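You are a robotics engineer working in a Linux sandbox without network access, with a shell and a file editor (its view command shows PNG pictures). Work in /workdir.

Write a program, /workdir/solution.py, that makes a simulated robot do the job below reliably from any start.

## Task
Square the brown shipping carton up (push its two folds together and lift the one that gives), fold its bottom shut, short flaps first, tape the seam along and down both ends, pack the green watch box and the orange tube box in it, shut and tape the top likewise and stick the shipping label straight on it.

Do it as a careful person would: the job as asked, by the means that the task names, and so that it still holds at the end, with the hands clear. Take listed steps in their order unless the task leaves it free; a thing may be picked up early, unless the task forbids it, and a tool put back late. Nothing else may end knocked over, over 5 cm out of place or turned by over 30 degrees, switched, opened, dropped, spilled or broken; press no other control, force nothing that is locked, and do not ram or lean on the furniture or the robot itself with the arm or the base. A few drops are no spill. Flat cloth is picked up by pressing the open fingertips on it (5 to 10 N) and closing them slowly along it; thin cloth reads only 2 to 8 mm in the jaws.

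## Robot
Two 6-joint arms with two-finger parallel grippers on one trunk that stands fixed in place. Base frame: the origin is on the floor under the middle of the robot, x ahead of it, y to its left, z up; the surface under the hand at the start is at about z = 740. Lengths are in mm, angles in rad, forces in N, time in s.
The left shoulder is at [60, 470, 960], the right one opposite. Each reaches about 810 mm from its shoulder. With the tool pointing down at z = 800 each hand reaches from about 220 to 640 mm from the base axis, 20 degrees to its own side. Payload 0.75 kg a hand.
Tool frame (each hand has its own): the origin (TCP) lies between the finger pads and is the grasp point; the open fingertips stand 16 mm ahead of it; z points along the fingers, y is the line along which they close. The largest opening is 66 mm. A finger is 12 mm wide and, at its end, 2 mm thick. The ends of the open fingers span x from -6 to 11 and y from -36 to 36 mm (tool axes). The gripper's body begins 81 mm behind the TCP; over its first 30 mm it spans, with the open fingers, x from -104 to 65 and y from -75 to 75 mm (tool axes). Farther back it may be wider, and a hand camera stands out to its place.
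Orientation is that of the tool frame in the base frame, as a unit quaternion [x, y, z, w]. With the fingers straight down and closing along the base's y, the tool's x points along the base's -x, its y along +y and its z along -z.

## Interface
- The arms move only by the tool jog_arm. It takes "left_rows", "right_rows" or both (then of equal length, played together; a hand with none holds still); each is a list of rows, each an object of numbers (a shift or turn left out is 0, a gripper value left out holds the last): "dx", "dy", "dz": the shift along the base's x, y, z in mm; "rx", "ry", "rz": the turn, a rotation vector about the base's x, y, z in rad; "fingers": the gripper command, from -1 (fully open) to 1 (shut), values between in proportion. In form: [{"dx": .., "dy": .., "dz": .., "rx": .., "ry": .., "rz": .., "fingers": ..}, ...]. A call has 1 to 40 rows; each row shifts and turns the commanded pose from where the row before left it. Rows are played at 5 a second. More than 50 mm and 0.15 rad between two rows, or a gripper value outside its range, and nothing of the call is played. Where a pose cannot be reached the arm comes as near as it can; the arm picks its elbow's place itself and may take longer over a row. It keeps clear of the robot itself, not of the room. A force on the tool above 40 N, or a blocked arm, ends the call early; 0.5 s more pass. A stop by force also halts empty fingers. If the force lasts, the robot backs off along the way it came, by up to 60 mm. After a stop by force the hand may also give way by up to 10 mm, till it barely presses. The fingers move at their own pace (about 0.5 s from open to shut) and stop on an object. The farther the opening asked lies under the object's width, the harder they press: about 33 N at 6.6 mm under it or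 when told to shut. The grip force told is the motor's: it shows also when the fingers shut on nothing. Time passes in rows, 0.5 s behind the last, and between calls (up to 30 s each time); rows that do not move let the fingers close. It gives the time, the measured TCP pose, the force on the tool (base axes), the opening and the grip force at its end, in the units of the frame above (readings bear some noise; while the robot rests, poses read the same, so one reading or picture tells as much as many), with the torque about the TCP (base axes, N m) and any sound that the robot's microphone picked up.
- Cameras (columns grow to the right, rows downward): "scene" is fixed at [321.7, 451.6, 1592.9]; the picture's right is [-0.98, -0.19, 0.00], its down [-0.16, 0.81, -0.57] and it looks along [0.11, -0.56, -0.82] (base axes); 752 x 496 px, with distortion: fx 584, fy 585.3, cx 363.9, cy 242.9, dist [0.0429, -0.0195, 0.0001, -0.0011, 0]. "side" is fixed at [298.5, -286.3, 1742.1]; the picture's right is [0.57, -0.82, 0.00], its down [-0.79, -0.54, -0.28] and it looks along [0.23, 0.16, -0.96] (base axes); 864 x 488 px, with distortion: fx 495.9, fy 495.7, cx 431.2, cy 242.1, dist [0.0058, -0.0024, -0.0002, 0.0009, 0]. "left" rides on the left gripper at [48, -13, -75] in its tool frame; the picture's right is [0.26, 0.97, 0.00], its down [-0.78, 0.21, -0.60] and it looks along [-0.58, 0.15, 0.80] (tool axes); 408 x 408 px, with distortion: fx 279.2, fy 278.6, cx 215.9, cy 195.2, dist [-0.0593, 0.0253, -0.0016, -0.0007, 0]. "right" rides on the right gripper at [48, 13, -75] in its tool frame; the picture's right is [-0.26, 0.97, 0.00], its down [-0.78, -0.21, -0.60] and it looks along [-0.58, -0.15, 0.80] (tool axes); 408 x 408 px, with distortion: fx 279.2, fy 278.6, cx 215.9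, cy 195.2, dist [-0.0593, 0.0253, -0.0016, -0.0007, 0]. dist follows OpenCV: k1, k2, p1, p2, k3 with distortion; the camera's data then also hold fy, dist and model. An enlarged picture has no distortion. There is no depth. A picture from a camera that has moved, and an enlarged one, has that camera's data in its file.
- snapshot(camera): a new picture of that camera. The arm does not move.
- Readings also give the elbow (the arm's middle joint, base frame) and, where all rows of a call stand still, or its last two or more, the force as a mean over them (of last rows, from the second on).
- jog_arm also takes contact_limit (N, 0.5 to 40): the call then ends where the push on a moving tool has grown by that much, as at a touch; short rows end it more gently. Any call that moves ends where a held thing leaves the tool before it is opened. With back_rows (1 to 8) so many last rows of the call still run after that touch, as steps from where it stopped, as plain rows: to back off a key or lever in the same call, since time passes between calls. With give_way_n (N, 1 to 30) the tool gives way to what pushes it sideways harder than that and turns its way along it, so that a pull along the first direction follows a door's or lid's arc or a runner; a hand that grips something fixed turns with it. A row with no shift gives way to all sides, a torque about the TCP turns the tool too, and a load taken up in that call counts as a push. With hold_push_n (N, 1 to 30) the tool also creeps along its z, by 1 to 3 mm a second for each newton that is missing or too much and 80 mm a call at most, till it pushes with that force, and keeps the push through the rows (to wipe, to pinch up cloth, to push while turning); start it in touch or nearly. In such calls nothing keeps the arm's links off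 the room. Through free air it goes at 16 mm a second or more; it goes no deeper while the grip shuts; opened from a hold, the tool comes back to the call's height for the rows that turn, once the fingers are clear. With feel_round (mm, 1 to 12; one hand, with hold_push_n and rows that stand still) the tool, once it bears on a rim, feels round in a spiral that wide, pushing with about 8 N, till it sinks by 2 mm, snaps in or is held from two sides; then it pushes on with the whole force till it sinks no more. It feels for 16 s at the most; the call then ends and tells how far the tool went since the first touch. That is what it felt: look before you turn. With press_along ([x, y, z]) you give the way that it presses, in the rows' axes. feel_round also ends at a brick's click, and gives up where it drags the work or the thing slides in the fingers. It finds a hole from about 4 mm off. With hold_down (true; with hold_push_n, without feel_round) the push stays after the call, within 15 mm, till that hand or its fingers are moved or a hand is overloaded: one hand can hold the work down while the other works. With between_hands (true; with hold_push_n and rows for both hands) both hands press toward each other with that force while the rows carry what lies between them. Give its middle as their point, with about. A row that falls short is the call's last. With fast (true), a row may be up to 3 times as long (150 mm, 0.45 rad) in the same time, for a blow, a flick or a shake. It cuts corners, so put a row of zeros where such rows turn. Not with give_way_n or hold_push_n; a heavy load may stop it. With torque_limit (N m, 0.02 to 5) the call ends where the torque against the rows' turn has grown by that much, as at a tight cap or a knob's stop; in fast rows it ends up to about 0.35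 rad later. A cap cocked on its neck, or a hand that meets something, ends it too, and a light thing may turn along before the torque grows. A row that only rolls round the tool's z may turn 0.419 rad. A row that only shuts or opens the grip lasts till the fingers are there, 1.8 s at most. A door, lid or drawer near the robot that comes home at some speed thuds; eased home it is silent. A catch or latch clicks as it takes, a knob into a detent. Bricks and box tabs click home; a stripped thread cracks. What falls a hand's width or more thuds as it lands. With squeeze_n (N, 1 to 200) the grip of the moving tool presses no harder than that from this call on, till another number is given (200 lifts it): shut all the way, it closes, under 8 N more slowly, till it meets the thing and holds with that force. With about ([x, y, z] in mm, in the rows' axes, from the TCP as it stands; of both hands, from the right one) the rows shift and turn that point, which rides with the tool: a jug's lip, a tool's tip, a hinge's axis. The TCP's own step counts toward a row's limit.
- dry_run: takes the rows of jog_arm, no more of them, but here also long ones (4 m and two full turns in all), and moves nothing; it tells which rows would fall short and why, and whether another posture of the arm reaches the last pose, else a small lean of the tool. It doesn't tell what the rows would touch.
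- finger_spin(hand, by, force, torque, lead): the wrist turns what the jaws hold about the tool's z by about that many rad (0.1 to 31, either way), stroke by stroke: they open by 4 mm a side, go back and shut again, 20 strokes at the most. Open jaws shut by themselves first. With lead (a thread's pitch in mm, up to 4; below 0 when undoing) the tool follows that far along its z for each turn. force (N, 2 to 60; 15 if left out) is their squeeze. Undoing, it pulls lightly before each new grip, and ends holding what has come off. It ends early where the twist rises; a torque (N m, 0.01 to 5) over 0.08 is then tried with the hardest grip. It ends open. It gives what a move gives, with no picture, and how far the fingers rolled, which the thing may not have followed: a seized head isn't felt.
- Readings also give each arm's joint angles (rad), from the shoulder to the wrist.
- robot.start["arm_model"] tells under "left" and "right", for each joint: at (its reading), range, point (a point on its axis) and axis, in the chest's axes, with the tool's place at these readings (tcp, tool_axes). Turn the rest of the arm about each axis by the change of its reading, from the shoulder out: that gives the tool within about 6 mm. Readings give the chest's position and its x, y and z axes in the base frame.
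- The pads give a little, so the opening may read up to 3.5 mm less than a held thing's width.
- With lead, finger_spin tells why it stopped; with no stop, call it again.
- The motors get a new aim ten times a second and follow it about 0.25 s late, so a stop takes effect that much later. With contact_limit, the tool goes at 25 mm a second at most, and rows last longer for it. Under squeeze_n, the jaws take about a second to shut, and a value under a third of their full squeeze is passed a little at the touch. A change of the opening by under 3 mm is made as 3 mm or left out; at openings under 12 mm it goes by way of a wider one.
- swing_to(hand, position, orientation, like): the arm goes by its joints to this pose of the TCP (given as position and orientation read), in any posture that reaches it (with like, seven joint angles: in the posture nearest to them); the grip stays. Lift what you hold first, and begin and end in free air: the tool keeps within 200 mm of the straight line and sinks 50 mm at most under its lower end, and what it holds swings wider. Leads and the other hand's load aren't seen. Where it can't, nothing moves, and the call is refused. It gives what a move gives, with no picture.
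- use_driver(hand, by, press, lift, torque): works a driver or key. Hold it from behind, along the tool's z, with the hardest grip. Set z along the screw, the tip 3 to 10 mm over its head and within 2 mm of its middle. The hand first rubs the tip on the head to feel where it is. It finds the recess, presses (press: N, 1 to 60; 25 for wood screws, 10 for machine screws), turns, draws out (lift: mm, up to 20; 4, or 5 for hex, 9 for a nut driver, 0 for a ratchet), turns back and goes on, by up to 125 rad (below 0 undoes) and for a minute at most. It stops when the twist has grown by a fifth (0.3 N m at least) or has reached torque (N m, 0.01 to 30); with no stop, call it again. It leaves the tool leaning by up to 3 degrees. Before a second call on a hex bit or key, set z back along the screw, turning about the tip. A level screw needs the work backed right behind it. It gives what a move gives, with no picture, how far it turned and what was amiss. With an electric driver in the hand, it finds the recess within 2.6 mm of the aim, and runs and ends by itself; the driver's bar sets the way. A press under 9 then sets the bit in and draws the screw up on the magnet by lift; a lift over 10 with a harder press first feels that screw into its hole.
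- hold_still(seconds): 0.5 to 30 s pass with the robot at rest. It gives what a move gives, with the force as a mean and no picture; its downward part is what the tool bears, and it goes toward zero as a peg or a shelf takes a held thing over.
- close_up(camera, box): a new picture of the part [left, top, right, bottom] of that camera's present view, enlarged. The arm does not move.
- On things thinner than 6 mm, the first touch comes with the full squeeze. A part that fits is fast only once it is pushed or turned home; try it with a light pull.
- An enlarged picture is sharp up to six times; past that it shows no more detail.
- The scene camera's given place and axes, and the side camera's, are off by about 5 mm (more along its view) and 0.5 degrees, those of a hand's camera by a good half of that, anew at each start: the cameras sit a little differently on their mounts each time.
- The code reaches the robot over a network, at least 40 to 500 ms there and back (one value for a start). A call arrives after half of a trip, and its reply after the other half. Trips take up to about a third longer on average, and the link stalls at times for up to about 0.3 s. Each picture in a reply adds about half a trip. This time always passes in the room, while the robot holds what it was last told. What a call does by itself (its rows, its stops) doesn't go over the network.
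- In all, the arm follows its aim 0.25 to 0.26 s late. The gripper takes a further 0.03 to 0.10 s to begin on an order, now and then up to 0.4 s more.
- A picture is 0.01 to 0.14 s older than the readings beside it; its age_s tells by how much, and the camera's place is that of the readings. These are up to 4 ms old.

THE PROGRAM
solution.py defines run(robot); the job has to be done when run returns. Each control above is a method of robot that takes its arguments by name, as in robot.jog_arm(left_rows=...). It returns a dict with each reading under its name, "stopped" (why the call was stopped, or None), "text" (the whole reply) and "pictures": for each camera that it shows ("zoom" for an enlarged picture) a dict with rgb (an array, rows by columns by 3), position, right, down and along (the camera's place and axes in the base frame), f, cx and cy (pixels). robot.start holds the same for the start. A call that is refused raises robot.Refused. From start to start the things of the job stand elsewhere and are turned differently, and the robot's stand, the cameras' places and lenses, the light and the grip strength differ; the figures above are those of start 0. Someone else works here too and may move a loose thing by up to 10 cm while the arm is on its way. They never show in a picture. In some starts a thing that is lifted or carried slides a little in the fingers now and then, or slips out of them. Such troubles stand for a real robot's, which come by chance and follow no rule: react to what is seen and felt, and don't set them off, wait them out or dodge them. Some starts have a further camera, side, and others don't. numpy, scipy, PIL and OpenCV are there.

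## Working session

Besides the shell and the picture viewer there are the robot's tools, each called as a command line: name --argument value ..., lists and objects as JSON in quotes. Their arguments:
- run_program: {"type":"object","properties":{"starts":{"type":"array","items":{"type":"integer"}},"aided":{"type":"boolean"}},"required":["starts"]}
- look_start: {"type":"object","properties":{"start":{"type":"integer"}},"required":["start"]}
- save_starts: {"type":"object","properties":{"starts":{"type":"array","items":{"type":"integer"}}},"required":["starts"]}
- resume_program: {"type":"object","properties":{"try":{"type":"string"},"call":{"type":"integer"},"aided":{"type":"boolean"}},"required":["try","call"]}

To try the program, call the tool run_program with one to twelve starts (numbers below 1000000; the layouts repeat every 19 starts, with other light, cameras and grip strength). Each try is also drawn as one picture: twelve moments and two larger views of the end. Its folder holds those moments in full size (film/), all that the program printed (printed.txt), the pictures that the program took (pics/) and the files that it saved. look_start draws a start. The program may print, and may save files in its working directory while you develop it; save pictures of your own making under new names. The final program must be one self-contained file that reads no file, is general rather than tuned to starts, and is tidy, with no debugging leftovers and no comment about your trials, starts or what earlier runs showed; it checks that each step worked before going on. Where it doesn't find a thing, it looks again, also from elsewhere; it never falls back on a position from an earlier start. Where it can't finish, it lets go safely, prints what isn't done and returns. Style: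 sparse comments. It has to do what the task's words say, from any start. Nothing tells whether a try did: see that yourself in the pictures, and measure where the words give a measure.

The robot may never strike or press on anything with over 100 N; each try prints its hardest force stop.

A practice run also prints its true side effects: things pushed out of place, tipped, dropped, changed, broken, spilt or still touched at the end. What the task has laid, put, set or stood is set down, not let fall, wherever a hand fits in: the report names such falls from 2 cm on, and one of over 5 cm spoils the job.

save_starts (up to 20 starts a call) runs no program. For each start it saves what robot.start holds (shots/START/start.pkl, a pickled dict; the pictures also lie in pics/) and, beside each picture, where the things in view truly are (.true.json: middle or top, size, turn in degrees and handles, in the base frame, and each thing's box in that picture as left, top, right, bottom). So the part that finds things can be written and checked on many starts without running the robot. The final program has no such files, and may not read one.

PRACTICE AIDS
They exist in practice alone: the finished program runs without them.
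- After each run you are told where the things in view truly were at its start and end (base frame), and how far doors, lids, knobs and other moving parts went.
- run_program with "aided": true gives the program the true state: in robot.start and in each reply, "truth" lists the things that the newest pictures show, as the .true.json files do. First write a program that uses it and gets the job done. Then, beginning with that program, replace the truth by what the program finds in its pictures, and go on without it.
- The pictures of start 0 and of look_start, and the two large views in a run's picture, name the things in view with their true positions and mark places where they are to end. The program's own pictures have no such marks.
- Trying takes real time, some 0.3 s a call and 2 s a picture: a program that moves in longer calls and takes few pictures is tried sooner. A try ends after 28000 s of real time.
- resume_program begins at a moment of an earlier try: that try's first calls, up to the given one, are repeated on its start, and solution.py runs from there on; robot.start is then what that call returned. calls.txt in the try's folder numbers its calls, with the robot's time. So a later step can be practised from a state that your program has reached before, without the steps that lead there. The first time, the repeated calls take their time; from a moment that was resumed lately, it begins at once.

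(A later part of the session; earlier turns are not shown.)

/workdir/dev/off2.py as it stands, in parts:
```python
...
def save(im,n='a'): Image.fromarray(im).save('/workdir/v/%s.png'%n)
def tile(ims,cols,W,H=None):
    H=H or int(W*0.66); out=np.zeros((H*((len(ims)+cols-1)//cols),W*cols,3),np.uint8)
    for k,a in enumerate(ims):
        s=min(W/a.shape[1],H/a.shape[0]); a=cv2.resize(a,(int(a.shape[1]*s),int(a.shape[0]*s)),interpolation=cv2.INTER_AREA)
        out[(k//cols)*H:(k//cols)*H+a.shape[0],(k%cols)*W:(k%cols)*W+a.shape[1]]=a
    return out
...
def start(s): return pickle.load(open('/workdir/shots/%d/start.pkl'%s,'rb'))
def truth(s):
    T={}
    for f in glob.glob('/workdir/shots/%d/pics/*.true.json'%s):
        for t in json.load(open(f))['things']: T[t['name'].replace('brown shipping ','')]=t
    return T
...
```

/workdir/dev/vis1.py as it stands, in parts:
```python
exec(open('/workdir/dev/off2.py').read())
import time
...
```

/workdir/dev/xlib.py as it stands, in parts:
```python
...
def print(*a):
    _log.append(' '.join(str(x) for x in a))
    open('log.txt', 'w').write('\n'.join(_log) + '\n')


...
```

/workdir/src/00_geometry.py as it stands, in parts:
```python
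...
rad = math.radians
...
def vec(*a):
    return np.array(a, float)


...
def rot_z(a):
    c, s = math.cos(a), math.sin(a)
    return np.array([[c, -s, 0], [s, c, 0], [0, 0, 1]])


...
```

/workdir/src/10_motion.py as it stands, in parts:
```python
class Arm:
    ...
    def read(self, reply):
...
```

```bash
cd /workdir; cat src/75_pack.py src/80_label.py
```

```text
class Packing(Hands):
    def quarter_roll(self, middle, R0, first, sense):
        """Both hands press their open fingertips on the long walls and roll the carton onto its next face."""
        rig, left, right = self.rig, self.left, self.right
        half = vec(LONG / 2 + CARD, SHORT / 2 + CARD, (HEIGHT + FLAP + CARD) / 2)
        goal, turn = vec(*self.place[:2], 0), wrap(self.place[2] - math.atan2(R0[1, 0], R0[0, 0]))
        steps = [(0, 0, 32), (0, 0, 1)] + [(t, 18, 1) for t in np.linspace(0, 1, 7)] + [(1, 0, 1), (1, 0, 32)]

        def roll(side):
            way = []
            for t, up, off in steps:
                angle = (t + (not first)) * math.pi / 2
                R = rot_z(t * turn) @ R0 @ rot_y(sense * angle)
                centre = (middle + t * (goal - middle)) * (1, 1, 0) + (TABLE + abs(R[2]) @ half + up) * Z
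                a = rad(8) * math.cos(angle)
                hand = frame(R @ vec(0, -side * math.cos(a), -math.sin(a)), R[:, 0] * (side if first else -side))
                way.append(with_point(TIP, centre + R @ vec(-35 * sense, side * (half[1] + off), 45 if first else -24), hand))
            return way

        ways = {left: roll(1), right: roll(-1)}
        for arm, way in ways.items():
            arm.tip = TIP
            self.travel(arm, self.choose(arm, lambda: way, [()], self.around(arm, ('carton', 'bulk', 'arm')), opening=66)[2], OPEN)
        rig.settle(left, right)

        def part(i, j, squeeze, **options):
            rig.move({arm: way[i:j] for arm, way in ways.items()}, loads={left: -squeeze * R0[:, 1], right: squeeze * R0[:, 1]}, **options)

        part(1, 2, 0, step=8)
        part(1, 2, 10, rest=3)
        self.note('squeezed')
        part(2, -2, 10, step=12)
        self.note('over')
        part(-2, -1, 10, step=5, rest=2)
        self.note('down')
        part(-2, -1, 0, rest=3)
        part(-1, None, 0, step=10)
        self.things['bulk'] = block(goal + (TABLE + 108) * Z, rot_z(self.place[2]), (186, 157, 217))

    def turn_over(self):
        box, (x, y, yaw) = self.carton, self.place
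        self.quarter_roll(box.p, box.R, True, 1)
        self.carton = None
        self.quarter_roll(vec(x, y, 0), rot_z(yaw), False, 1)
        del self.things['bulk']
        self.carton = Carton(vec(x, y, TABLE + HEIGHT + 2), rot_z(yaw), 0, (0, 0, 0, 0), (90, 90, 90, 90))
        self.note('turned')

    def plan_packing(self, name, floor, spots):
        """The arm and its grip, and where the carton is to stand while it takes the thing and while it sets it down."""
        box, size, plans = self.carton, GOODS[name], []
        cartons = [box] + [box.but(p=vec(x, y, box.p[2]), R=rot_z(yaw)) for x, y, yaw in self.free_places()]
        for arm, side in ((self.left, 1), (self.right, -1)):
            for tilt, along in [(t, a) for t in (18, 12, 24, 6) for a in (-12, 0)]:
                grip = with_point(TIP, vec(along, 0, size[2] / 2 - 15), fork(-X, 90 - tilt))
                takes = [min(10, self.taking(arm, name, grip, carton)[0]) for carton in cartons]
                if max(takes) < 2:
                    continue
                puts = [self.putting(arm, name, grip, carton, floor, spots(side))[0] for carton in cartons]
                plans += [(min(take, put) - 3 * (i > 0) - 3 * (i != j) - 0.1 * (i + j), min(take, put), arm, grip, cartons[i], cartons[j], side)
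                          for i, take in enumerate(takes) for j, put in enumerate(puts) if i == j or (arm is self.left and j > 0)]
                if max(plan[0] for plan in plans) > 8:
                    break
        best = max(plans, key=lambda plan: plan[0], default=(0, -1))
        if best[1] < 0:
            raise Trouble('no hand can put the %s box into the carton' % name)
        print('pack', name, best[:2], best[2].name, best[3][0], best[3][1][:, 2], best[4].p, best[5].p)
        return best[2:]

    def taking(self, arm, name, grip, carton):
        centre, B = self.goods[name]
        things = self.around(arm, (name, 'arm', 'carton'), [carton.panels()])
        ways = [[(centre + turned @ grip[0] + up * Z, turned @ grip[1]) for up in (75, 0)] for turned in (B, B @ rot_z(math.pi))]
        return max(((*self.rate(arm, way, things, 66), way) for way in ways), key=lambda t: t[0])

    def putting(self, arm, name, grip, carton, floor, spots):
        size, held, tried = GOODS[name], arm.held, []
        arm.held = placed(block(np.zeros(3), np.eye(3), size), -grip[1].T @ grip[0], grip[1].T)
        for x, y, yaw in spots:
            centre, B = carton.at(x, y, 0) * (1, 1, 0) + (floor + size[2] / 2) * Z, carton.R @ rot_z(rad(yaw))
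            way = [(centre + B @ grip[0] + up * Z, B @ grip[1]) for up in (945 - floor, 60, 0)]
            tried.append((*self.rate(arm, way, carton.panels()[:8], size[1] + 6, enough=10), way, (centre, B), arm.held))
        arm.held = held
        return max(tried, key=lambda t: t[0])

    def pack(self, name, floor, spots):
        rig, size = self.rig, GOODS[name]
        self.see_box(name)
        arm, grip, aside, under, side = self.plan_packing(name, floor, spots)
        self.bring_carton(aside)
        arm.tip = np.zeros(3)
        _, q, take = self.taking(arm, name, grip, self.carton)
        self.travel(arm, q, OPEN)
        rig.settle(arm)
        rig.move({arm: take[1:]}, step=12)
        rig.settle(arm)
        rig.go(arm, grip=SHUT, rest=7, squeeze_n=10)
        self.note('gripped')
        if abs(arm.opening - size[1] + 1.5) > 4:
            raise Trouble('the %s box was missed' % name)
        self.hold(arm, self.things.pop(name))
        rig.move({arm: take[:1]}, step=15, rest=3)
        self.note('lifted')
        if under is not aside:
            self.travel(arm, arm.solve(vec(340, 260, 980), arm.goal[1])[0])
            self.bring_carton(under)
        _, q, put, spot, arm.held = self.putting(arm, name, grip, self.carton, floor, spots(side))
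        self.travel(arm, q)
        rig.settle(arm)
        rig.move({arm: put[1:2]}, step=15)
        rig.settle(arm)
        rig.move({arm: [(put[2][0] + 12 * Z, None)]}, step=10)
        self.note('low')
        rig.move({arm: [(put[2][0] - 3 * Z, None)]}, step=3, rest=2)
        self.note('set')
        rig.go(arm, grip=1 - (size[1] + 8) / 33, rest=3, squeeze_n=200)
        arm.held = solids()
        rig.move({arm: put[1::-1]}, step=15)
        self.note('packed')
        self.park(arm)
        return spot

    def bring_carton(self, goal, within=8):
        place = *goal.p[:2], math.atan2(goal.R[1, 0], goal.R[0, 0])
        for _ in range(2):
            if max(norm(self.carton.at(x, 0, 0) - goal.at(x, 0, 0)) for x in (-60, 60)) < within:
                break
            self.shift_carton(place)
            self.park(self.right)
            self.see_carton()
            within *= 2

    def free_places(self):
        """Places for the carton, from as near to the left arm as the things allow towards the right."""
        things, places = np.concatenate([s for name, s in self.things.items() if name != 'table']), []
        for x in (max(self.edge + 115, 370), max(self.edge + 80, 305)):
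            ys = [y for y in range(-50, -330, -5) if gaps(block(vec(x, y, TABLE + 50), np.eye(3), (217, 157, 90)), things)[0] > 12]
            places += [(x, y, 0.0) for y in (ys[:1] if places else ys[::9][:4])]
        return places

    def pack_both(self):
        """One on the other in the middle, where the short flaps pass them."""
        self.park(self.right)
        self.park(self.left)
        centre, _ = self.pack('green', TABLE + 5, lambda side: [(x, y * side, yaw * side) for yaw in (90, 105) for y in (-17, -8) for x in (0, -6)])
        x, y, _ = (centre - self.carton.p) @ self.carton.R
        self.see_carton()
        self.pack('orange', centre[2] + GOODS['green'][2] / 2, lambda side: [(np.clip(x, -3, 3), np.clip(y, -8, 8), 90 * side)])
        self.see_carton()
        self.bring_carton(self.carton.but(p=vec(*self.place[:2], self.carton.p[2]), R=rot_z(self.place[2])), 15)


LABEL_HELD = 12.0


class Labelling(Hands):
    def take_label(self):
        rig = self.rig
        end, d = self.see_label()

        def peel(flip):
            pinch = end + LABEL_HELD * d
            way = [with_point(TIP, pinch - back * d, chisel(d, 15, flip)) for back in (60, 0)]
            return way + [with_point(TIP, pinch + s * (0.2 * d + 0.7 * Z), chisel(d, pitch, flip)) for s, pitch in ((25, 35), (130, 45), (170, 45))]

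        arm = self.left
        self.things.pop('feeder', None)
        (flip,), way, q = self.choose(arm, peel, [(1,), (-1,)], self.around(arm), opening=24)
        self.labeller = arm.name, flip
        arm.tip = TIP
        self.travel(arm, q, 1 - 24 / 33)
        rig.settle(arm)
        rig.move({arm: way[1:2]}, step=12)
        rig.settle(arm)
        self.note('at label')
        rig.go(arm, grip=SHUT, rest=4)
        self.note('pinched')
        for pose in way[2:]:
            rig.move({arm: [pose]}, step=8, turn=0.06)
            self.note('peeled')

    def lay_label(self):
        rig, box = self.rig, self.carton
        arm, flip = rig.arms[self.labeller[0]], self.labeller[1]
        other = self.right if arm is self.left else self.left
        d, free = box.R[:, 0], LABEL[0] - LABEL_HELD
        far = box.at(LABEL[0] / 2, 37, CARD)

        def lower():
            steps = ((45, 54, 40), (45, 54, 0), (42, 45, 0), (38, 30, 0), (36, 15, 0), (36, 2, 0))
            return [with_point(TIP, far - free * pointing(d, slope) + up * Z, chisel(d, pitch, flip)) for pitch, slope, up in steps]

        _, way, q = self.choose(arm, lower, [()], self.around(arm, ('carton',)), opening=0)
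        self.travel(arm, q)
        rig.settle(arm)
        self.note('laying')
        for pose in way[1:]:
            rig.move({arm: [pose]}, step=6)
            rig.settle(arm, tries=1)
            self.note('laying')

        def press(heading, flip):
            return [with_point(TIP, box.at(x, 37, CARD + up), fork(box.heading(heading), 75, flip)) for x, up in ((35, 40), (35, 0))]

        other.tip = TIP
        _, pressing, q = self.choose(other, press, [(h, f) for h in (90, 120, 150) for f in (1, -1)], self.around(other, ('carton',)), opening=0)
        self.travel(other, q, SHUT)
        rig.move({other: pressing[1:]}, loads={other: -10 * Z}, step=8, rest=3)
        self.note('laying')
        rig.go(arm, grip=0.6, rest=3)
        self.note('laying')
        rig.shift(arm, -30 * d + 2 * Z, step=5)
        self.note('laying')
        self.leave(arm, 60 * Z - 30 * d)
        self.leave(other, 60 * Z)
        self.park(arm)
        self.park(other)
        self.note('taped')
        self.note('laying')
```

```bash
cd /workdir; cat dev/xlib.py dev/xjob.py dev/exp.py dev/mk.sh dev/sim.py dev/off2.py dev/lg
```

```text
import pickle, time, zlib
np.set_printoptions(precision=2, suppress=True, linewidth=200)
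_log = []


def print(*a):
    _log.append(' '.join(str(x) for x in a))
    open('log.txt', 'w').write('\n'.join(_log) + '\n')


TR = {}
_heard = Rig.heard


def heard(self, r):
    for t in (r.get('truth') or []):
        TR[t['name'].replace('brown shipping ', '')] = t
    if 'left_position' in r:
        self.last = r
        self.calls = getattr(self, 'calls', 0) + 1
        extra = [l for l in r['text'].split('\n') if not l.startswith(('left_', 'right_', 'chest', 'time_s', 'left joints', 'right joints', 'truth', 'stops so far'))]
        if any(extra) and self.calls > 1:
            print('  NOTE', ' / '.join(extra)[:260])
    return _heard(self, r)


Rig.heard = heard


def show(rig, arm, tag=''):
    p, R = arm.pose
    print(tag, arm.name[0], 't=%.0f' % rig.last['time_s'], p, 'lag', arm.goal[0] - p, 'a%.1f' % np.degrees(norm(unrot(R @ arm.goal[1].T))), 'F', arm.force, 'op', arm.opening)


def state(tag=''):
    s = ' '.join('%s=%.0f' % (''.join(w[0] for w in n.split()[1:]), t['now']) for n, t in sorted(TR.items()) if 'now' in t)
    c = TR.get('carton', {})
    print(tag, '|', c.get('centre'), c.get('yaw'), c.get('tilt'), s)


def true_flat():
    c = TR['carton']; a = rad(c['yaw'])
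    return vec(c['centre'][0] - 105 * math.cos(a), c['centre'][1] - 105 * math.sin(a), a)


DOWN = frame(-Z, Y)
PARK = {'left': vec(330, 430, 1050), 'right': vec(330, -560, 1080)}


def park(rig, *arms):
    for a in arms: rig.sweep(a, [a.solve(PARK[a.name], DOWN, vec(0, 0, 1.5, 0, 1.5, 0))[0]])


def xcalibrate(rig):
    pose = true_flat(); rng = np.random.default_rng(1); sights = []
    park(rig, rig.left, rig.right)
    for n in list(rig.fixed):
        cam = rig.look(n); m = match_flat(cam, free_view(rig, cam), pose, 9)
        print(n, m and len(m[0]))
        if m: sights.append((n, cam, m))
    for arm in (rig.left, rig.right):
        views = choose_views(arm, on_table(pose, vec(180, 0, 0)), 6, rng)
        home = arm.goal_q
        while views:
            q = views.pop(int(np.argmin([abs(v - arm.goal_q).sum() for v in views])))
            rig.sweep(arm, [q] if way_clear(arm, arm.goal_q, q) else [home, q])
            cam = rig.look(arm.name); m = match_flat(cam, free_view(rig, cam), pose, 48)
            show(rig, arm, m and len(m[0]))
            if m: sights.append((arm.name, cam, m))
        park(rig, arm)
    pose, mis = adjust(rig, pose, sights, 0.1)
    print(pose, np.round(mis, 2).tolist())
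    for a in (rig.left, rig.right):
        print(np.degrees(a.err[:6]), a.err[6:9], np.degrees(a.err[9:11]), a.err[11:14], np.degrees(a.err[14:]))
    print(rig.fixed_err)
    for a in (rig.left, rig.right): a.goal_q = a.goal_q
    pickle.dump(dict(err={h: a.err for h, a in rig.arms.items()}, mount={h: a.mount for h, a in rig.arms.items()}, fixed_err=rig.fixed_err, fixed={n: dict(c.__dict__, rgb=None, shape=c.rgb.shape) for n, c in rig.fixed.items()}), open('calib.pkl', 'wb'))
    return pose


def xrig(robot, calib=None):
    rig = Rig(robot); rig.heard(robot.start)
    if calib:
        d = pickle.loads(calib)
        for h, a in rig.arms.items():
            a.err, a.mount = d['err'][h], d['mount'][h]
        rig.fixed_err = d['fixed_err']
        for n, c in d['fixed'].items():
            cam = Camera.__new__(Camera); cam.__dict__.update(c); cam.rgb = np.zeros(c['shape'], np.uint8); rig.fixed[n] = cam
    return rig


JL = []


def jlog(rig, arm):
    """commanded-minus-read joint angles against the joint torques that the wrench reading implies"""
    qa = arm.joints(*arm.aim, arm.q)[0]
    R0 = arm.chain(arm.q)[1]
    Jw = np.array([unrot(arm.chain(arm.q + 1e-4 * e)[1] @ R0.T) for e in np.eye(6)]).T / 1e-4
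    tau = arm.force @ arm.jacobian(arm.q, np.zeros(3)) / 1000 + np.array(rig.last[arm.name + '_torque']) @ Jw
    JL.append((arm.name, qa - arm.q - arm.sag(arm.q), tau, arm.q))
    pickle.dump(JL, open('jl.pkl', 'wb'))


def ang(n):
    return TR['carton ' + n]['now']


def tip_pose(P, R, t):
    return np.asarray(P, float) - R @ t, R


QNEAR = vec(0.6, 0.4, 1.3, 0, 1.2, 0)


def angs():
    return ' '.join('%s=%.0f' % (''.join(w[0] for w in n.split()[1:]), t['now']) for n, t in sorted(TR.items()) if 'now' in t and (abs(t['now']) > 0.5 and 'back wall' not in n))


def begin(rig, ways, grips=None):
    qs = {}
    for arm, way in ways.items():
        q, room = arm.posture(way)
        print('posture', arm.name, q, 'room %.2f' % room)
        qs[arm] = [q]
    why = rig.sweep(qs, grips)
    for arm in ways:
        if abs(arm.q - qs[arm][0]).max() > 0.15: print('  POSTURE OFF', arm.name, arm.q, why)


class Counting:
    def __init__(self, robot, n=0):
        self.robot, self.n, self.start, self.Refused = robot, n, robot.start, robot.Refused

    def __getattr__(self, name):
        f = getattr(self.robot, name)
        def call(**k):
            self.n += 1
            return f(**k)
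        return call


def tblock(t, grow=0):
    return block(vec(*t['centre']), rot_z(rad(t['yaw'])), vec(*t['size']) + grow)


class Truthful:
    def note(self, tag=''):
        c = self.true_carton(False)
        loc = (lambda a: (a.point - c.p) @ c.R) if c else (lambda a: a.point)
        print('%-10s t=%.0f' % (tag, self.rig.last['time_s']), *[v for a in (self.left, self.right) if not c or norm(loc(a)) < 330 for v in (a.name[0].upper(), np.round(loc(a)).astype(int), np.round(a.force).astype(int))], 'op %.1f' % self.right.opening,
              *((np.round(c.p).astype(int), 'yaw %.0f tilt %.0f skew %.0f' % (np.degrees(np.arctan2(c.R[1, 0], c.R[0, 0])), np.degrees(np.arccos(c.R[2, 2])), c.skew), np.round(np.nan_to_num(c.upper, nan=999)).astype(int), np.round(np.nan_to_num(c.lower, nan=999)).astype(int)) if c else (angs(), [TR['carton'].get(k) for k in ('centre', 'yaw', 'tilt')])))
        if tag in ('gripped', 'lifted', 'low', 'set', 'packed') and c:
            print('      ', *[v for n in ('green watch box', 'orange tube box') if n in TR for v in (n[:5], np.round((vec(*TR[n]['centre']) - c.p) @ c.R), TR[n]['yaw'], TR[n]['tilt'])], 'op', self.left.opening, self.rig.last['left_grip_force'])
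        if tag in getattr(self, 'labels', ()):
            arm = self.rig.arms[self.labeller[0]]
            self.rig.zoom('scene', self.carton.at(0, 30, 20), 130)
            t = TR.get('shipping label'); print('      label', t and {k: t[k] for k in ('centre', 'yaw', 'tilt', 'size', 'foot_top_z') if k in t}, t and c and np.round((vec(*t['centre']) - c.p) @ c.R), arm.opening)
        if tag in getattr(self, 'shots', ()):
            self.rig.look('scene')
        if tag in getattr(self, 'zooms', ()):
            for n in self.rig.fixed: self.rig.zoom(n, self.carton.p, 190)
        if self.right.weight[0] and 'handles' in TR.get('red tape gun', {}) and c:
            p, R = self.right.pose; G = R @ GUN_HOLD.T; t = TR['red tape gun']; c0 = vec(*t['centre'])
            turn = np.cross(unit(G @ vec(-93.4, -17, 0)), unit(vec(*t['handles'][0]) - c0)); roller = c0 + rot(turn) @ G @ ROLLER
            print('      roller', np.round((roller - c.p) @ c.R).astype(int), 'off in gun', np.round((roller - p - G @ (ROLLER - GUN_GRIP)) @ G).astype(int), 'turn', np.round(np.degrees(turn @ G), 1), 'T', np.round(self.rig.last['right_torque'], 1))

    def chosen(self, arm, way_for, best):
        print('  choose', arm.name, way_for.__name__, 'room %.1f' % best[0], tuple(getattr(o, '__name__', o) for o in best[1]), best[3])
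        if best[0] < 8:
            things, how = self.asked; q = best[3]; T = things(*best[1]) if callable(things) else things
            for i, pose in enumerate(best[2]):
                q, room = arm.solve(*pose, q); parts = arm_solids(arm, q, np.broadcast_to(how.get('opening'), len(best[2]))[i]); k = how.get('skip', 0)
                g = gaps(parts[k:], T); h = gaps(parts[:-2], TRUNK) - 10; j = gaps(T, parts[k:]).argmin()
                if min(g.min(), h.min(), 150 * room, 150 * (abs(q[4]) - 0.25)) < best[0] + 4 or room < 0:
                    print('     pose', i, pose[0], 'q', q, 'room %.2f' % room, 'part', g.argmin() + k, 'gap %.1f' % g.min(), 'to', T[j, :8].mean(0), 'trunk', h.argmin(), '%.1f' % h.min())

    def choose(self, arm, way_for, options, things, least=2, **how):
        self.asked = things, how
        return super().choose(arm, way_for, options, things, least, **how)

    def true_carton(self, look=True):
        if look:
            self.rig.look('scene')
        if SIM: return self.carton
        t = lambda n, k: vec(*TR['carton ' + n][k])
        try:
            f, b = vec(*TR['carton']['centre']), t('back wall', 'centre')
            down = unit(t('left wall', 'axis')); ex = unit(t('left wall', 'pivot') - t('back wall', 'pivot'))
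        except KeyError:
            return None
        a = lambda n: TR.get('carton ' + n + ' flap', {}).get('now', np.nan)
        bottom, top = ([a(w + ' ' + e) for w in ('left', 'front', 'right', 'back')] for e in ('bottom', 'top'))
        if abs(down[2]) < 0.7: return None
        R = frame(down, np.cross(down, ex)); skew = 90 - ang('left wall')
        if down[2] < 0:
            R = R * (-1, 1, -1); skew = -skew
            bottom, top = [[v[2], v[1], v[0], v[3]] for v in (top, bottom)]
        return Carton((f + b) / 2 + 53 * R[:, 2], R, skew, bottom, top)

    def see_things(self):
        for n in self.rig.fixed: self.rig.look(n)
        TR.setdefault('red tape gun', dict(centre=[495, -510, 769], yaw=10, size=[307, 125, 58]))
        self.things = {'table': solids(corners((285, 1100), (-900, 900), (300, TABLE))), 'leaflet': solids(corners((760, 960), (-370, 30), (740, 1010))),
                       'feeder': block(vec(630, 140, 777), np.eye(3), (122, 122, 78)), 'board': tblock(TR['order board']),
                       'green': tblock(TR['green watch box']), 'orange': tblock(TR['orange tube box'])}
        self.see_gun()
        self.flat = true_flat()
        self.place = 405, -85, 0.0

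    def see_gun(self):
        g = TR['red tape gun']; self.gun = vec(*g['centre']), rot_z(rad(g['yaw']))
        self.things['gun'] = placed(GUN, *self.gun)
        return self.gun

    def see_box(self, name):
        t = TR[{'green': 'green watch box', 'orange': 'orange tube box'}[name]]
        self.edge = 285; self.goods = getattr(self, 'goods', {}); self.goods[name] = vec(*t['centre']), rot_z(rad(t['yaw']))

    def see_label(self):
        t = TR.get('shipping label', dict(centre=[604, 140, 815], yaw=-90)); d = rot_z(rad(t['yaw']))[:, 1]
        return vec(*t['centre']) - 57 * d, d

    def see_raised_flap(self):
        self.rig.look('scene')
        return true_flat(), (44 if SIM else -ang('back bottom flap'))

    def see_carton(self):
        c = self.true_carton()
        if c is None: raise Trouble('carton fell')
        c.upper = np.where(np.isnan(c.upper), self.carton.upper, c.upper); c.lower = np.where(np.isnan(c.lower), self.carton.lower, c.lower)
        self.carton = c.but(R=rot_z(math.atan2(c.R[1, 0], c.R[0, 0])))
        self.note('seen')

    def drag0(self):
        rig, Rr = self.rig, self.right
        W = lambda *p: on_table(self.flat, vec(*p)); Rr.tip = TIP
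        RD = fork(rot_z(self.flat[2])[:, 1], 90); pd = lambda *p: with_point(TIP, W(*p), RD)
        self.travel(Rr, Rr.solve(*pd(170, 0, 120), QNEAR)[0], OPEN)
        rig.move({Rr: [pd(170, 0, 20)]}); rig.settle(Rr)
        rig.move({Rr: [pd(170, 0, 12)]}, loads={Rr: -8 * Z})
        rig.move({Rr: [pd(160, 42, 12)]}, step=8)
        p, R = Rr.pose; rig.move({Rr: [(p + 5 * Z, R)]}, loads={Rr: 0 * Z}, step=2); rig.move({Rr: [pd(200, 0, 150)]})
        self.flat = true_flat() + (vec(36, 8, 0) if SIM else 0)


SIM = False


def xrun(robot, cls, stages, state=None, calib=None):
    """Runs the stages, with a checkpoint after each."""
    robot = Counting(robot)
    job = cls(robot); rig = job.rig
    rig.heard(robot.start)
    done = []
    if calib:
        d = pickle.loads(calib)
        for h, a in rig.arms.items():
            a.err, a.mount = d['err'][h], d['mount'][h]
        rig.fixed_err = d['fixed_err']
    if state:
        d = pickle.loads(zlib.decompress(state))
        robot.n, done = d['n'], d['done']
        for k, v in d['TR'].items(): TR.setdefault(k, v)
        for h, a in rig.arms.items():
            a.__dict__.update(d['arms'][h]); a.read(robot.start) if not SIM else None
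        rig.fixed_err = d['fixed_err']; rig.fixed = {}
        for n, c in d['fixed'].items():
            cam = Camera.__new__(Camera); cam.__dict__.update(c); cam.rgb = np.zeros(c['shape'], np.uint8); rig.fixed[n] = cam
        for k, v in d['job'].items():
            setattr(job, k, Carton(**v[1]) if isinstance(v, tuple) and len(v) == 2 and isinstance(v[0], str) and v[0] == 'Carton' else v)
        if SIM:
            for a in rig.arms.values(): robot.robot.sync(a)
    for i, name in enumerate(stages):
        if i < len(done): continue
        print('==', i, name, 't=%.0f' % rig.last['time_s'], 'calls', robot.n)
        try:
            eval('job.' + name + ('' if name.endswith(')') else '()'))
        except Trouble as e:
            print('TROUBLE', e); job.note('trouble')
            if SIM: raise
            return job
        done.append(name)
        plain = {k: ('Carton', v.__dict__) if isinstance(v, Carton) else v for k, v in job.__dict__.items() if k not in ('rig', 'left', 'right', 'shots', 'asked')}
        d = dict(n=robot.n, done=done, TR=TR, arms={h: a.__dict__ for h, a in rig.arms.items()}, fixed_err=rig.fixed_err, job=plain,
                 fixed={n: dict(c.__dict__, rgb=None, shape=c.rgb.shape) for n, c in rig.fixed.items()})
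        open('ck%02d.pkl' % i, 'wb').write(zlib.compress(pickle.dumps(d)))
    return job
class Job(Truthful, Squaring, Shutting, Taping, Packing, Labelling):
    shots = ()
    labels = ('laying',)
    zooms = ('taped',)


STAGES = ['see_things', 'drag0', 'raise_flap', 'pinch_flap', 'open_walls', 'stand_up', 'see_carton', 'shift_carton(job.place)', 'see_carton', 'crease(125, {job.right: FAR})', 'see_carton', 'nip(FAR)', 'see_carton', 'crease(125, {job.right: NEAR})', 'see_carton', 'nip(NEAR)', 'see_carton',
    'crease(55, {job.right: LEFT})', 'see_carton', 'fold_long_flaps', 'hold_seam', 'take_gun', 'see_carton', 'lay_tape',
    'put_gun_back', 'see_carton', '__setattr__("place", (395, -55, 0.0)) or job.turn_over()', 'see_carton', 'crease(-80, {job.left: LEFT, job.right: RIGHT})', 'see_carton',
    'pack_both', 'crease(125, {job.right: FAR})', 'see_carton', 'nip(FAR)', 'see_carton', 'crease(125, {job.right: NEAR})', 'see_carton', 'nip(NEAR)', 'see_carton',
    'fold_long_flaps', 'hold_seam', 'take_gun', 'see_carton', 'lay_tape', 'put_gun_back', 'park(job.right)', 'see_carton', 'take_label', 'lay_label']


def run(robot):
    xrun(robot, Job, STAGES, STATE, CALIB)
#!/bin/bash
# mk.sh [start with stored calibration | -] [run stage]   (embeds the checkpoint after that stage)
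cd /workdir; cat src/[0-8]*.py dev/xlib.py dev/xjob.py > solution.py
python3 - "$@" >> solution.py <<'P'
import sys,glob,pickle,zlib
a=sys.argv[1:]
print('CALIB =', repr(open('/workdir/v/calib%s.pkl'%a[0],'rb').read()) if a and a[0]!='-' else None)
if len(a)>2:
    d=sorted(glob.glob('/workdir/runs/%s*'%a[1]))[-1]; b=open(d+'/ck%02d.pkl'%int(a[2]),'rb').read()
    print('STATE =',repr(b)); s=pickle.loads(zlib.decompress(b)); sys.stderr.write('resume %s call %d after %s\n'%(d.split('/')[-1],s['n'],s['done'][-1]))
else: print('STATE = None')
P
cat dev/exp.py >> solution.py; python3 -m py_compile solution.py
# kinematic stub: runs solution.py's run() without physics
import sys,pickle,json,glob,numpy as np
from scipy.spatial.transform import Rotation
src=open('/workdir/solution.py').read(); G={'__name__':'sol'}
import os; os.chdir('/tmp'); exec(compile(src,'solution.py','exec'),G)
s=int(sys.argv[1]) if len(sys.argv)>1 else 0
class Robot:
    class Refused(Exception): pass
    def __init__(self):
        self.start=pickle.load(open('/workdir/shots/%d/start.pkl'%s,'rb')); T={}
        for f in glob.glob('/workdir/shots/%d/pics/*.true.json'%s):
            for t in json.load(open(f))['things']: T[t['name']]=t
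        self.start['truth']=list(T.values()); self.r=dict(self.start); self.r['stopped']=None; self.r['text']=''
    def jog_arm(self,**k):
        rig=G['RIG']
        for h,a in rig.arms.items():
            if h+'_rows' in k:
                q=a.goal_q; p,R=a.chain(q)[:2]
                self.r[h+'_position']=p; self.r[h+'_orientation']=Rotation.from_matrix(R).as_quat(); self.r[h+'_joint angles']=np.insert(q,2,0)
                n=len(k[h+'_rows'])
                f=k[h+'_rows'][-1].get('fingers')
                if f is not None and k.get('squeeze_n')==10: G['NB']=G.get('NB',0)+1; self.r[h+'_opening']=54 if G['NB']%2 else 37
                elif f is not None: self.r[h+'_opening']=max(21.8 if h=='right' and p[1]<-380 and p[2]<800 else 2.2,33*(1-f))
        self.r['time_s']+=0.2*n+0.7
        return dict(self.r)
    def swing_to(self,hand,position,orientation,like):
        self.r[hand+'_position']=position; self.r[hand+'_orientation']=orientation; self.r[hand+'_joint angles']=like; return dict(self.r)
    def sync(self,a):
        h=a.name; q=a.goal_q; p,R=a.chain(q)[:2]
        self.r[h+'_position']=p; self.r[h+'_orientation']=Rotation.from_matrix(R).as_quat(); self.r[h+'_joint angles']=np.insert(q,2,0); self.r[h+'_opening']=a.opening
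    def snapshot(self,camera): return dict(pictures=self.start['pictures'],text='')
    def hold_still(self,seconds): return dict(self.r)
    def close_up(self,camera,box): return dict(pictures={'zoom':self.start['pictures'][camera]},text='')
R0=G['Rig'].__init__
def init(self,robot): R0(self,robot); G['RIG']=self
G['Rig'].__init__=init
G['SIM']=True
try: G['run'](Robot())
except G['Trouble'] as e: pass
finally: print('\n'.join(G['_log']))
import json,glob,pickle,sys,os
exec(''.join(open(f).read() for f in sorted(glob.glob('/workdir/src/[0-8]*.py'))))
from PIL import Image
np.set_printoptions(precision=1, suppress=True, linewidth=200)
def rundir(n=None,s=None):
    return sorted(glob.glob('/workdir/runs/'+('' if n is None else '%03d'%n)+'*'+('' if s is None else 'start%d'%s)))[-1]
def loadpic(path):
    d=json.load(open(path[:-4]+'.json')); d['rgb']=np.array(Image.open(path).convert('RGB')); return d
def load(n,k,s=None):
    return Camera(loadpic(sorted(glob.glob(rundir(n,s)+'/pics/%03d_*.png'%k))[0]))
def rect(cam,o,ex,ey,xr,yr,s=3,grid=20,g=0.7):
    xs=np.arange(xr[0],xr[1],1/s); ys=np.arange(yr[1],yr[0],-1/s)
    P=np.asarray(o,float)+xs[None,:,None]*np.asarray(ex,float)+ys[:,None,None]*np.asarray(ey,float)
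    uv=cam.project(P).astype(np.float32)
    im=cv2.remap(cam.rgb,uv[...,0],uv[...,1],cv2.INTER_LINEAR)
    im=(255*(im/255.)**g).astype(np.uint8)
    if grid:
        o2=im.copy()
        for x in range(int(np.ceil(xr[0]/grid)*grid),int(xr[1]),grid):
            c=int((x-xr[0])*s); cv2.line(o2,(c,0),(c,im.shape[0]),(0,255,255),1); cv2.putText(im,str(x),(c+1,10),0,0.33,(0,0,255))
        for y in range(int(np.ceil(yr[0]/grid)*grid),int(yr[1]),grid):
            c=int((yr[1]-y)*s); cv2.line(o2,(0,c),(im.shape[1],c),(0,255,255),1); cv2.putText(im,str(y),(1,c-2),0,0.33,(0,0,255))
        im=cv2.addWeighted(im,0.75,o2,0.25,0)
    return im
def save(im,n='a'): Image.fromarray(im).save('/workdir/v/%s.png'%n)
def tile(ims,cols,W,H=None):
    H=H or int(W*0.66); out=np.zeros((H*((len(ims)+cols-1)//cols),W*cols,3),np.uint8)
    for k,a in enumerate(ims):
        s=min(W/a.shape[1],H/a.shape[0]); a=cv2.resize(a,(int(a.shape[1]*s),int(a.shape[0]*s)),interpolation=cv2.INTER_AREA)
        out[(k//cols)*H:(k//cols)*H+a.shape[0],(k%cols)*W:(k%cols)*W+a.shape[1]]=a
    return out
def outline(im,mask,col=(0,255,255)):
    im=np.ascontiguousarray(im); cv2.drawContours(im,cv2.findContours(mask.astype(np.uint8),cv2.RETR_LIST,cv2.CHAIN_APPROX_NONE)[0],-1,col,1); return im
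def start(s): return pickle.load(open('/workdir/shots/%d/start.pkl'%s,'rb'))
def truth(s):
    T={}
    for f in glob.glob('/workdir/shots/%d/pics/*.true.json'%s):
        for t in json.load(open(f))['things']: T[t['name'].replace('brown shipping ','')]=t
    return T
class Stub:
    def __init__(self,s): self.start=start(s)
#!/bin/bash
d=$(ls -d /workdir/runs/${1}* | tail -1); cat $d/log.txt; tail -12 $d/printed.txt
```

```bash
cd /workdir; cat dev/vis1.py; cat > /tmp/a.py <<'E'
exec(open('/workdir/dev/off2.py').read())
ims=[]
for s in range(19):
    st=start(s); T=truth(s); P=st['pictures']
    c=T['carton']
    print(s, 'cam',np.round(P['scene']['position']).astype(int), np.round(P['scene']['along'],2).tolist(),'f%.0f'%P['scene']['f'], P['scene']['rgb'].shape[:2], 'side' in P and np.round(P['side']['position']).astype(int), 'flat', np.round(vec(*c['centre'][:2])+75*rot_z(rad(c['yaw']))[:2,0]).astype(int), c['yaw'])
    im=P['scene']['rgb'].copy(); cv2.putText(im,str(s),(10,40),0,1.3,(255,0,0),3); ims.append(im)
save(tile(ims,5,400,270))
print(sorted(T.keys()))
E
python3 /tmp/a.py
```

```text
exec(open('/workdir/dev/off2.py').read())
import time
def true_pose(T,n,dy=0):
    return vec(*T[n]['centre'][:2],rad(T[n]['yaw']+dy)) if n in T and 'yaw' in T[n] else None
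def draw(im,cam,m,pose,col):
    for u in cam.project(on_table(pose,m.edges[:,:3])): cv2.circle(im,(int(round(u[0]*4)),int(round(u[1]*4))),3,col,-1,cv2.LINE_AA,2)
if __name__=='__main__':
  ims=[]
  for s in range(19):
    T=truth(s); rig=Rig(Stub(s)); cam=rig.fixed['scene']; free=free_view(rig,cam); V=[View(cam,free,table_tone(cam,free))]; t=time.time(); out=[]; im=cam.rgb.copy()
    tf=true_pose(T,'carton')
    if tf is not None: tf[:2]+=75*rot_z(tf[2])[:2,0]
    for name,m,lo,hi,step,yaws,tp,sym in (('flat',flat_model(),(300,-480),(600,100),20,np.radians(np.arange(0,180,8)),tf,360),('gun',gun_model(),(280,-750),(620,-200),12,np.radians(np.arange(-40,41,8)),true_pose(T,'red tape gun'),360),
        ('green',box_model('green',GOODS['green'],9),(220,-150),(600,420),12,np.radians(np.arange(0,180,15)),true_pose(T,'green watch box'),180),('orange',box_model('orange',GOODS['orange'],9),(220,-150),(600,420),12,np.radians(np.arange(0,180,15)),true_pose(T,'orange tube box'),180),
        ('label',label_model(),(440,-150),(700,350),10,np.radians(np.arange(-48,49,8)),true_pose(T,'shipping label',90),360),('board',board_model(),(280,-50),(520,350),15,np.radians(np.arange(-40,41,8)),true_pose(T,'order board',90),360)):
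        g=m.search(V,lo,hi,step,yaws)
        if name=='flat': g=[g[0],g[0]+(0,0,math.pi)]
        pose,clear,shown=m.fit(V,g,step); draw(im,cam,m,pose,(0,255,255))
        if name=='flat': V=[V[0].without(block(on_table(pose,5*Z),rot_z(pose[2]),(365,262,10)))]
        out.append('%s %s c%.2f s%.1f |'%(name[:3],'   ?   ' if tp is None else '%3.0f %3.0f'%(norm(pose[:2]-tp[:2]),(np.degrees(pose[2]-tp[2])+sym/2)%sym-sym/2),clear,shown))
    print('%2d'%s,*out,'%.1fs'%(time.time()-t)); ims.append(im)
  save(tile([ims[i] for i in (0,3,6,7,8,12)],3,660))
0 cam [ 322  452 1593] [0.11, -0.56, -0.82] f584 (496, 752) [ 298 -286 1742] flat [ 430 -223] -90.0
1 cam [ -71  537 1906] [0.36, -0.48, -0.8] f678 (496, 752) [ 125  -92 1756] flat [ 355 -185] -115.0
2 cam [ 386 -724 1520] [0.08, 0.69, -0.72] f482 (496, 752) [ 228  192 1762] flat [ 448 -229] -93.0
3 cam [ 286 -820 1448] [0.21, 0.72, -0.66] f508 (496, 752) [ 246  123 1743] flat [ 483 -247] -62.0
4 cam [  71 -870 1902] [0.27, 0.49, -0.83] f678 (496, 752) [ 160 -128 1766] flat [ 391 -350] -83.0
5 cam [ 164 -583 1547] [0.26, 0.56, -0.79] f462 (496, 752) [ 289   55 1773] flat [ 387 -201] -83.0
6 cam [ 160  684 1390] [0.34, -0.72, -0.6] f678 (496, 752) [ 333 -280 1757] flat [ 483 -113] -92.0
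7 cam [1088 -377 1423] [-0.71, 0.35, -0.61] f528 (496, 752) [  17 -707 1423] flat [ 449 -151] -68.0Traceback (most recent call last):
  File "/tmp/a.py", line 5, in <module>
    c=T['carton']
      ~^^^^^^^^^^
KeyError: 'carton'
```

View /workdir/v/a.png

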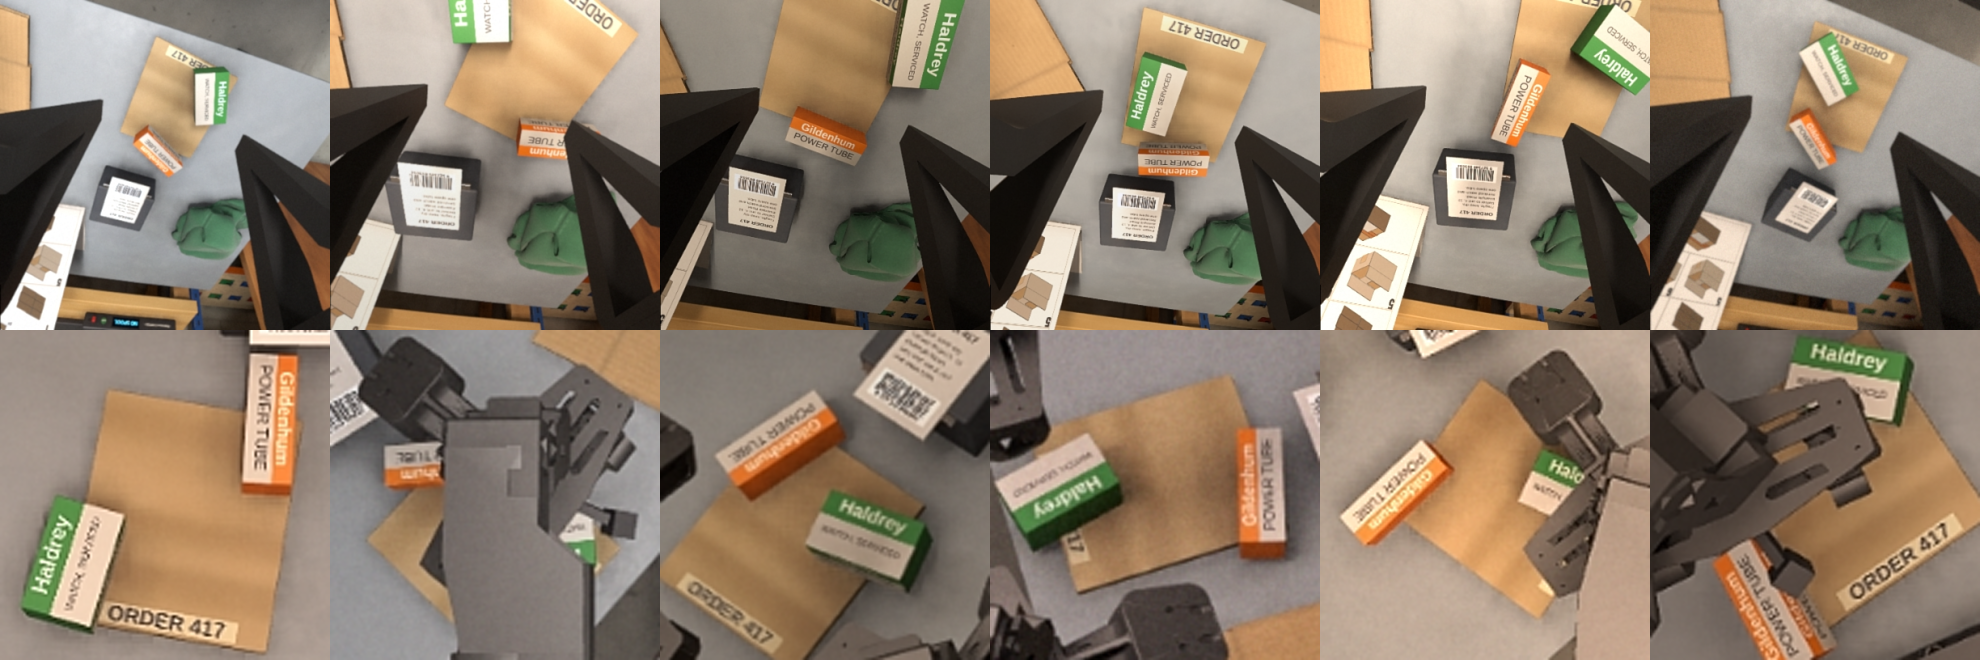

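```bash
cd /workdir; cat > /tmp/a.py <<'E'
exec(open('/workdir/dev/off2.py').read())
ims=[]
for s in range(19):
    st=start(s); T=truth(s); P=st['pictures']
    c=T.get('carton')
    if s>7: print(s, 'cam',np.round(P['scene']['position']).astype(int), np.round(P['scene']['along'],2).tolist(),'f%.0f'%P['scene']['f'], 'side' in P and np.round(P['side']['position']).astype(int), 'flat', c and (np.round(vec(*c['centre'][:2])+75*rot_z(rad(c['yaw']))[:2,0]).astype(int), c['yaw']))
    im=P['scene']['rgb'].copy(); cv2.putText(im,str(s),(10,40),0,1.3,(255,0,0),3); ims.append(im)
save(tile(ims,5,400,270))
print(sorted(T.keys()))
E
python3 /tmp/a.py
```

```text
8 cam [-122  535 1699] [0.51, -0.44, -0.74] f611 [ 108   22 1934] flat None
9 cam [ 388 -653 1569] [0.05, 0.61, -0.79] f502 [ 115  278 2026] flat (array([ 445, -186]), -52.0)
10 cam [ 188 -495 1637] [0.21, 0.5, -0.84] f468 [ 715   50 1749] flat (array([ 391, -171]), -85.0)
11 cam [ -24 -875 1794] [0.31, 0.6, -0.73] f678 [ 676    8 1746] flat (array([ 404, -204]), -81.0)
12 cam [ 447 -816 1374] [0.07, 0.8, -0.6] f526 [ 285   95 1788] flat (array([ 491, -230]), -93.0)
13 cam [ 269 -690 1530] [0.18, 0.65, -0.74] f514 [ 215  235 1756] flat (array([ 470, -179]), -68.0)
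14 cam [ 116 -693 1492] [0.37, 0.61, -0.7] f493 [ 253  104 1718] flat (array([ 474, -237]), -57.0)
15 cam [ 153 -700 1552] [0.33, 0.59, -0.73] f524 [ 745   69 1769] flat (array([ 505, -248]), -41.0)
16 cam [-306 -658 1694] [0.55, 0.54, -0.64] f678 [ 232  197 1743] flat (array([ 394, -145]), -76.0)
17 cam [  31 -791 1339] [0.45, 0.72, -0.53] f564 [ 337 -460 1736] flat (array([ 468, -215]), -72.0)
18 cam [  94 -766 1916] [0.23, 0.54, -0.81] f678 [ 268  144 1793] flat (array([ 467, -217]), -82.0)
['carton', 'carton back bottom flap', 'carton back top flap', 'carton back wall', 'carton front bottom flap', 'carton front top flap', 'carton inside', 'carton left bottom flap', 'carton left top flap', 'carton left wall', 'carton right bottom flap', 'carton right wall', 'green watch box', 'orange tube box', 'order board', 'shipping label']
```

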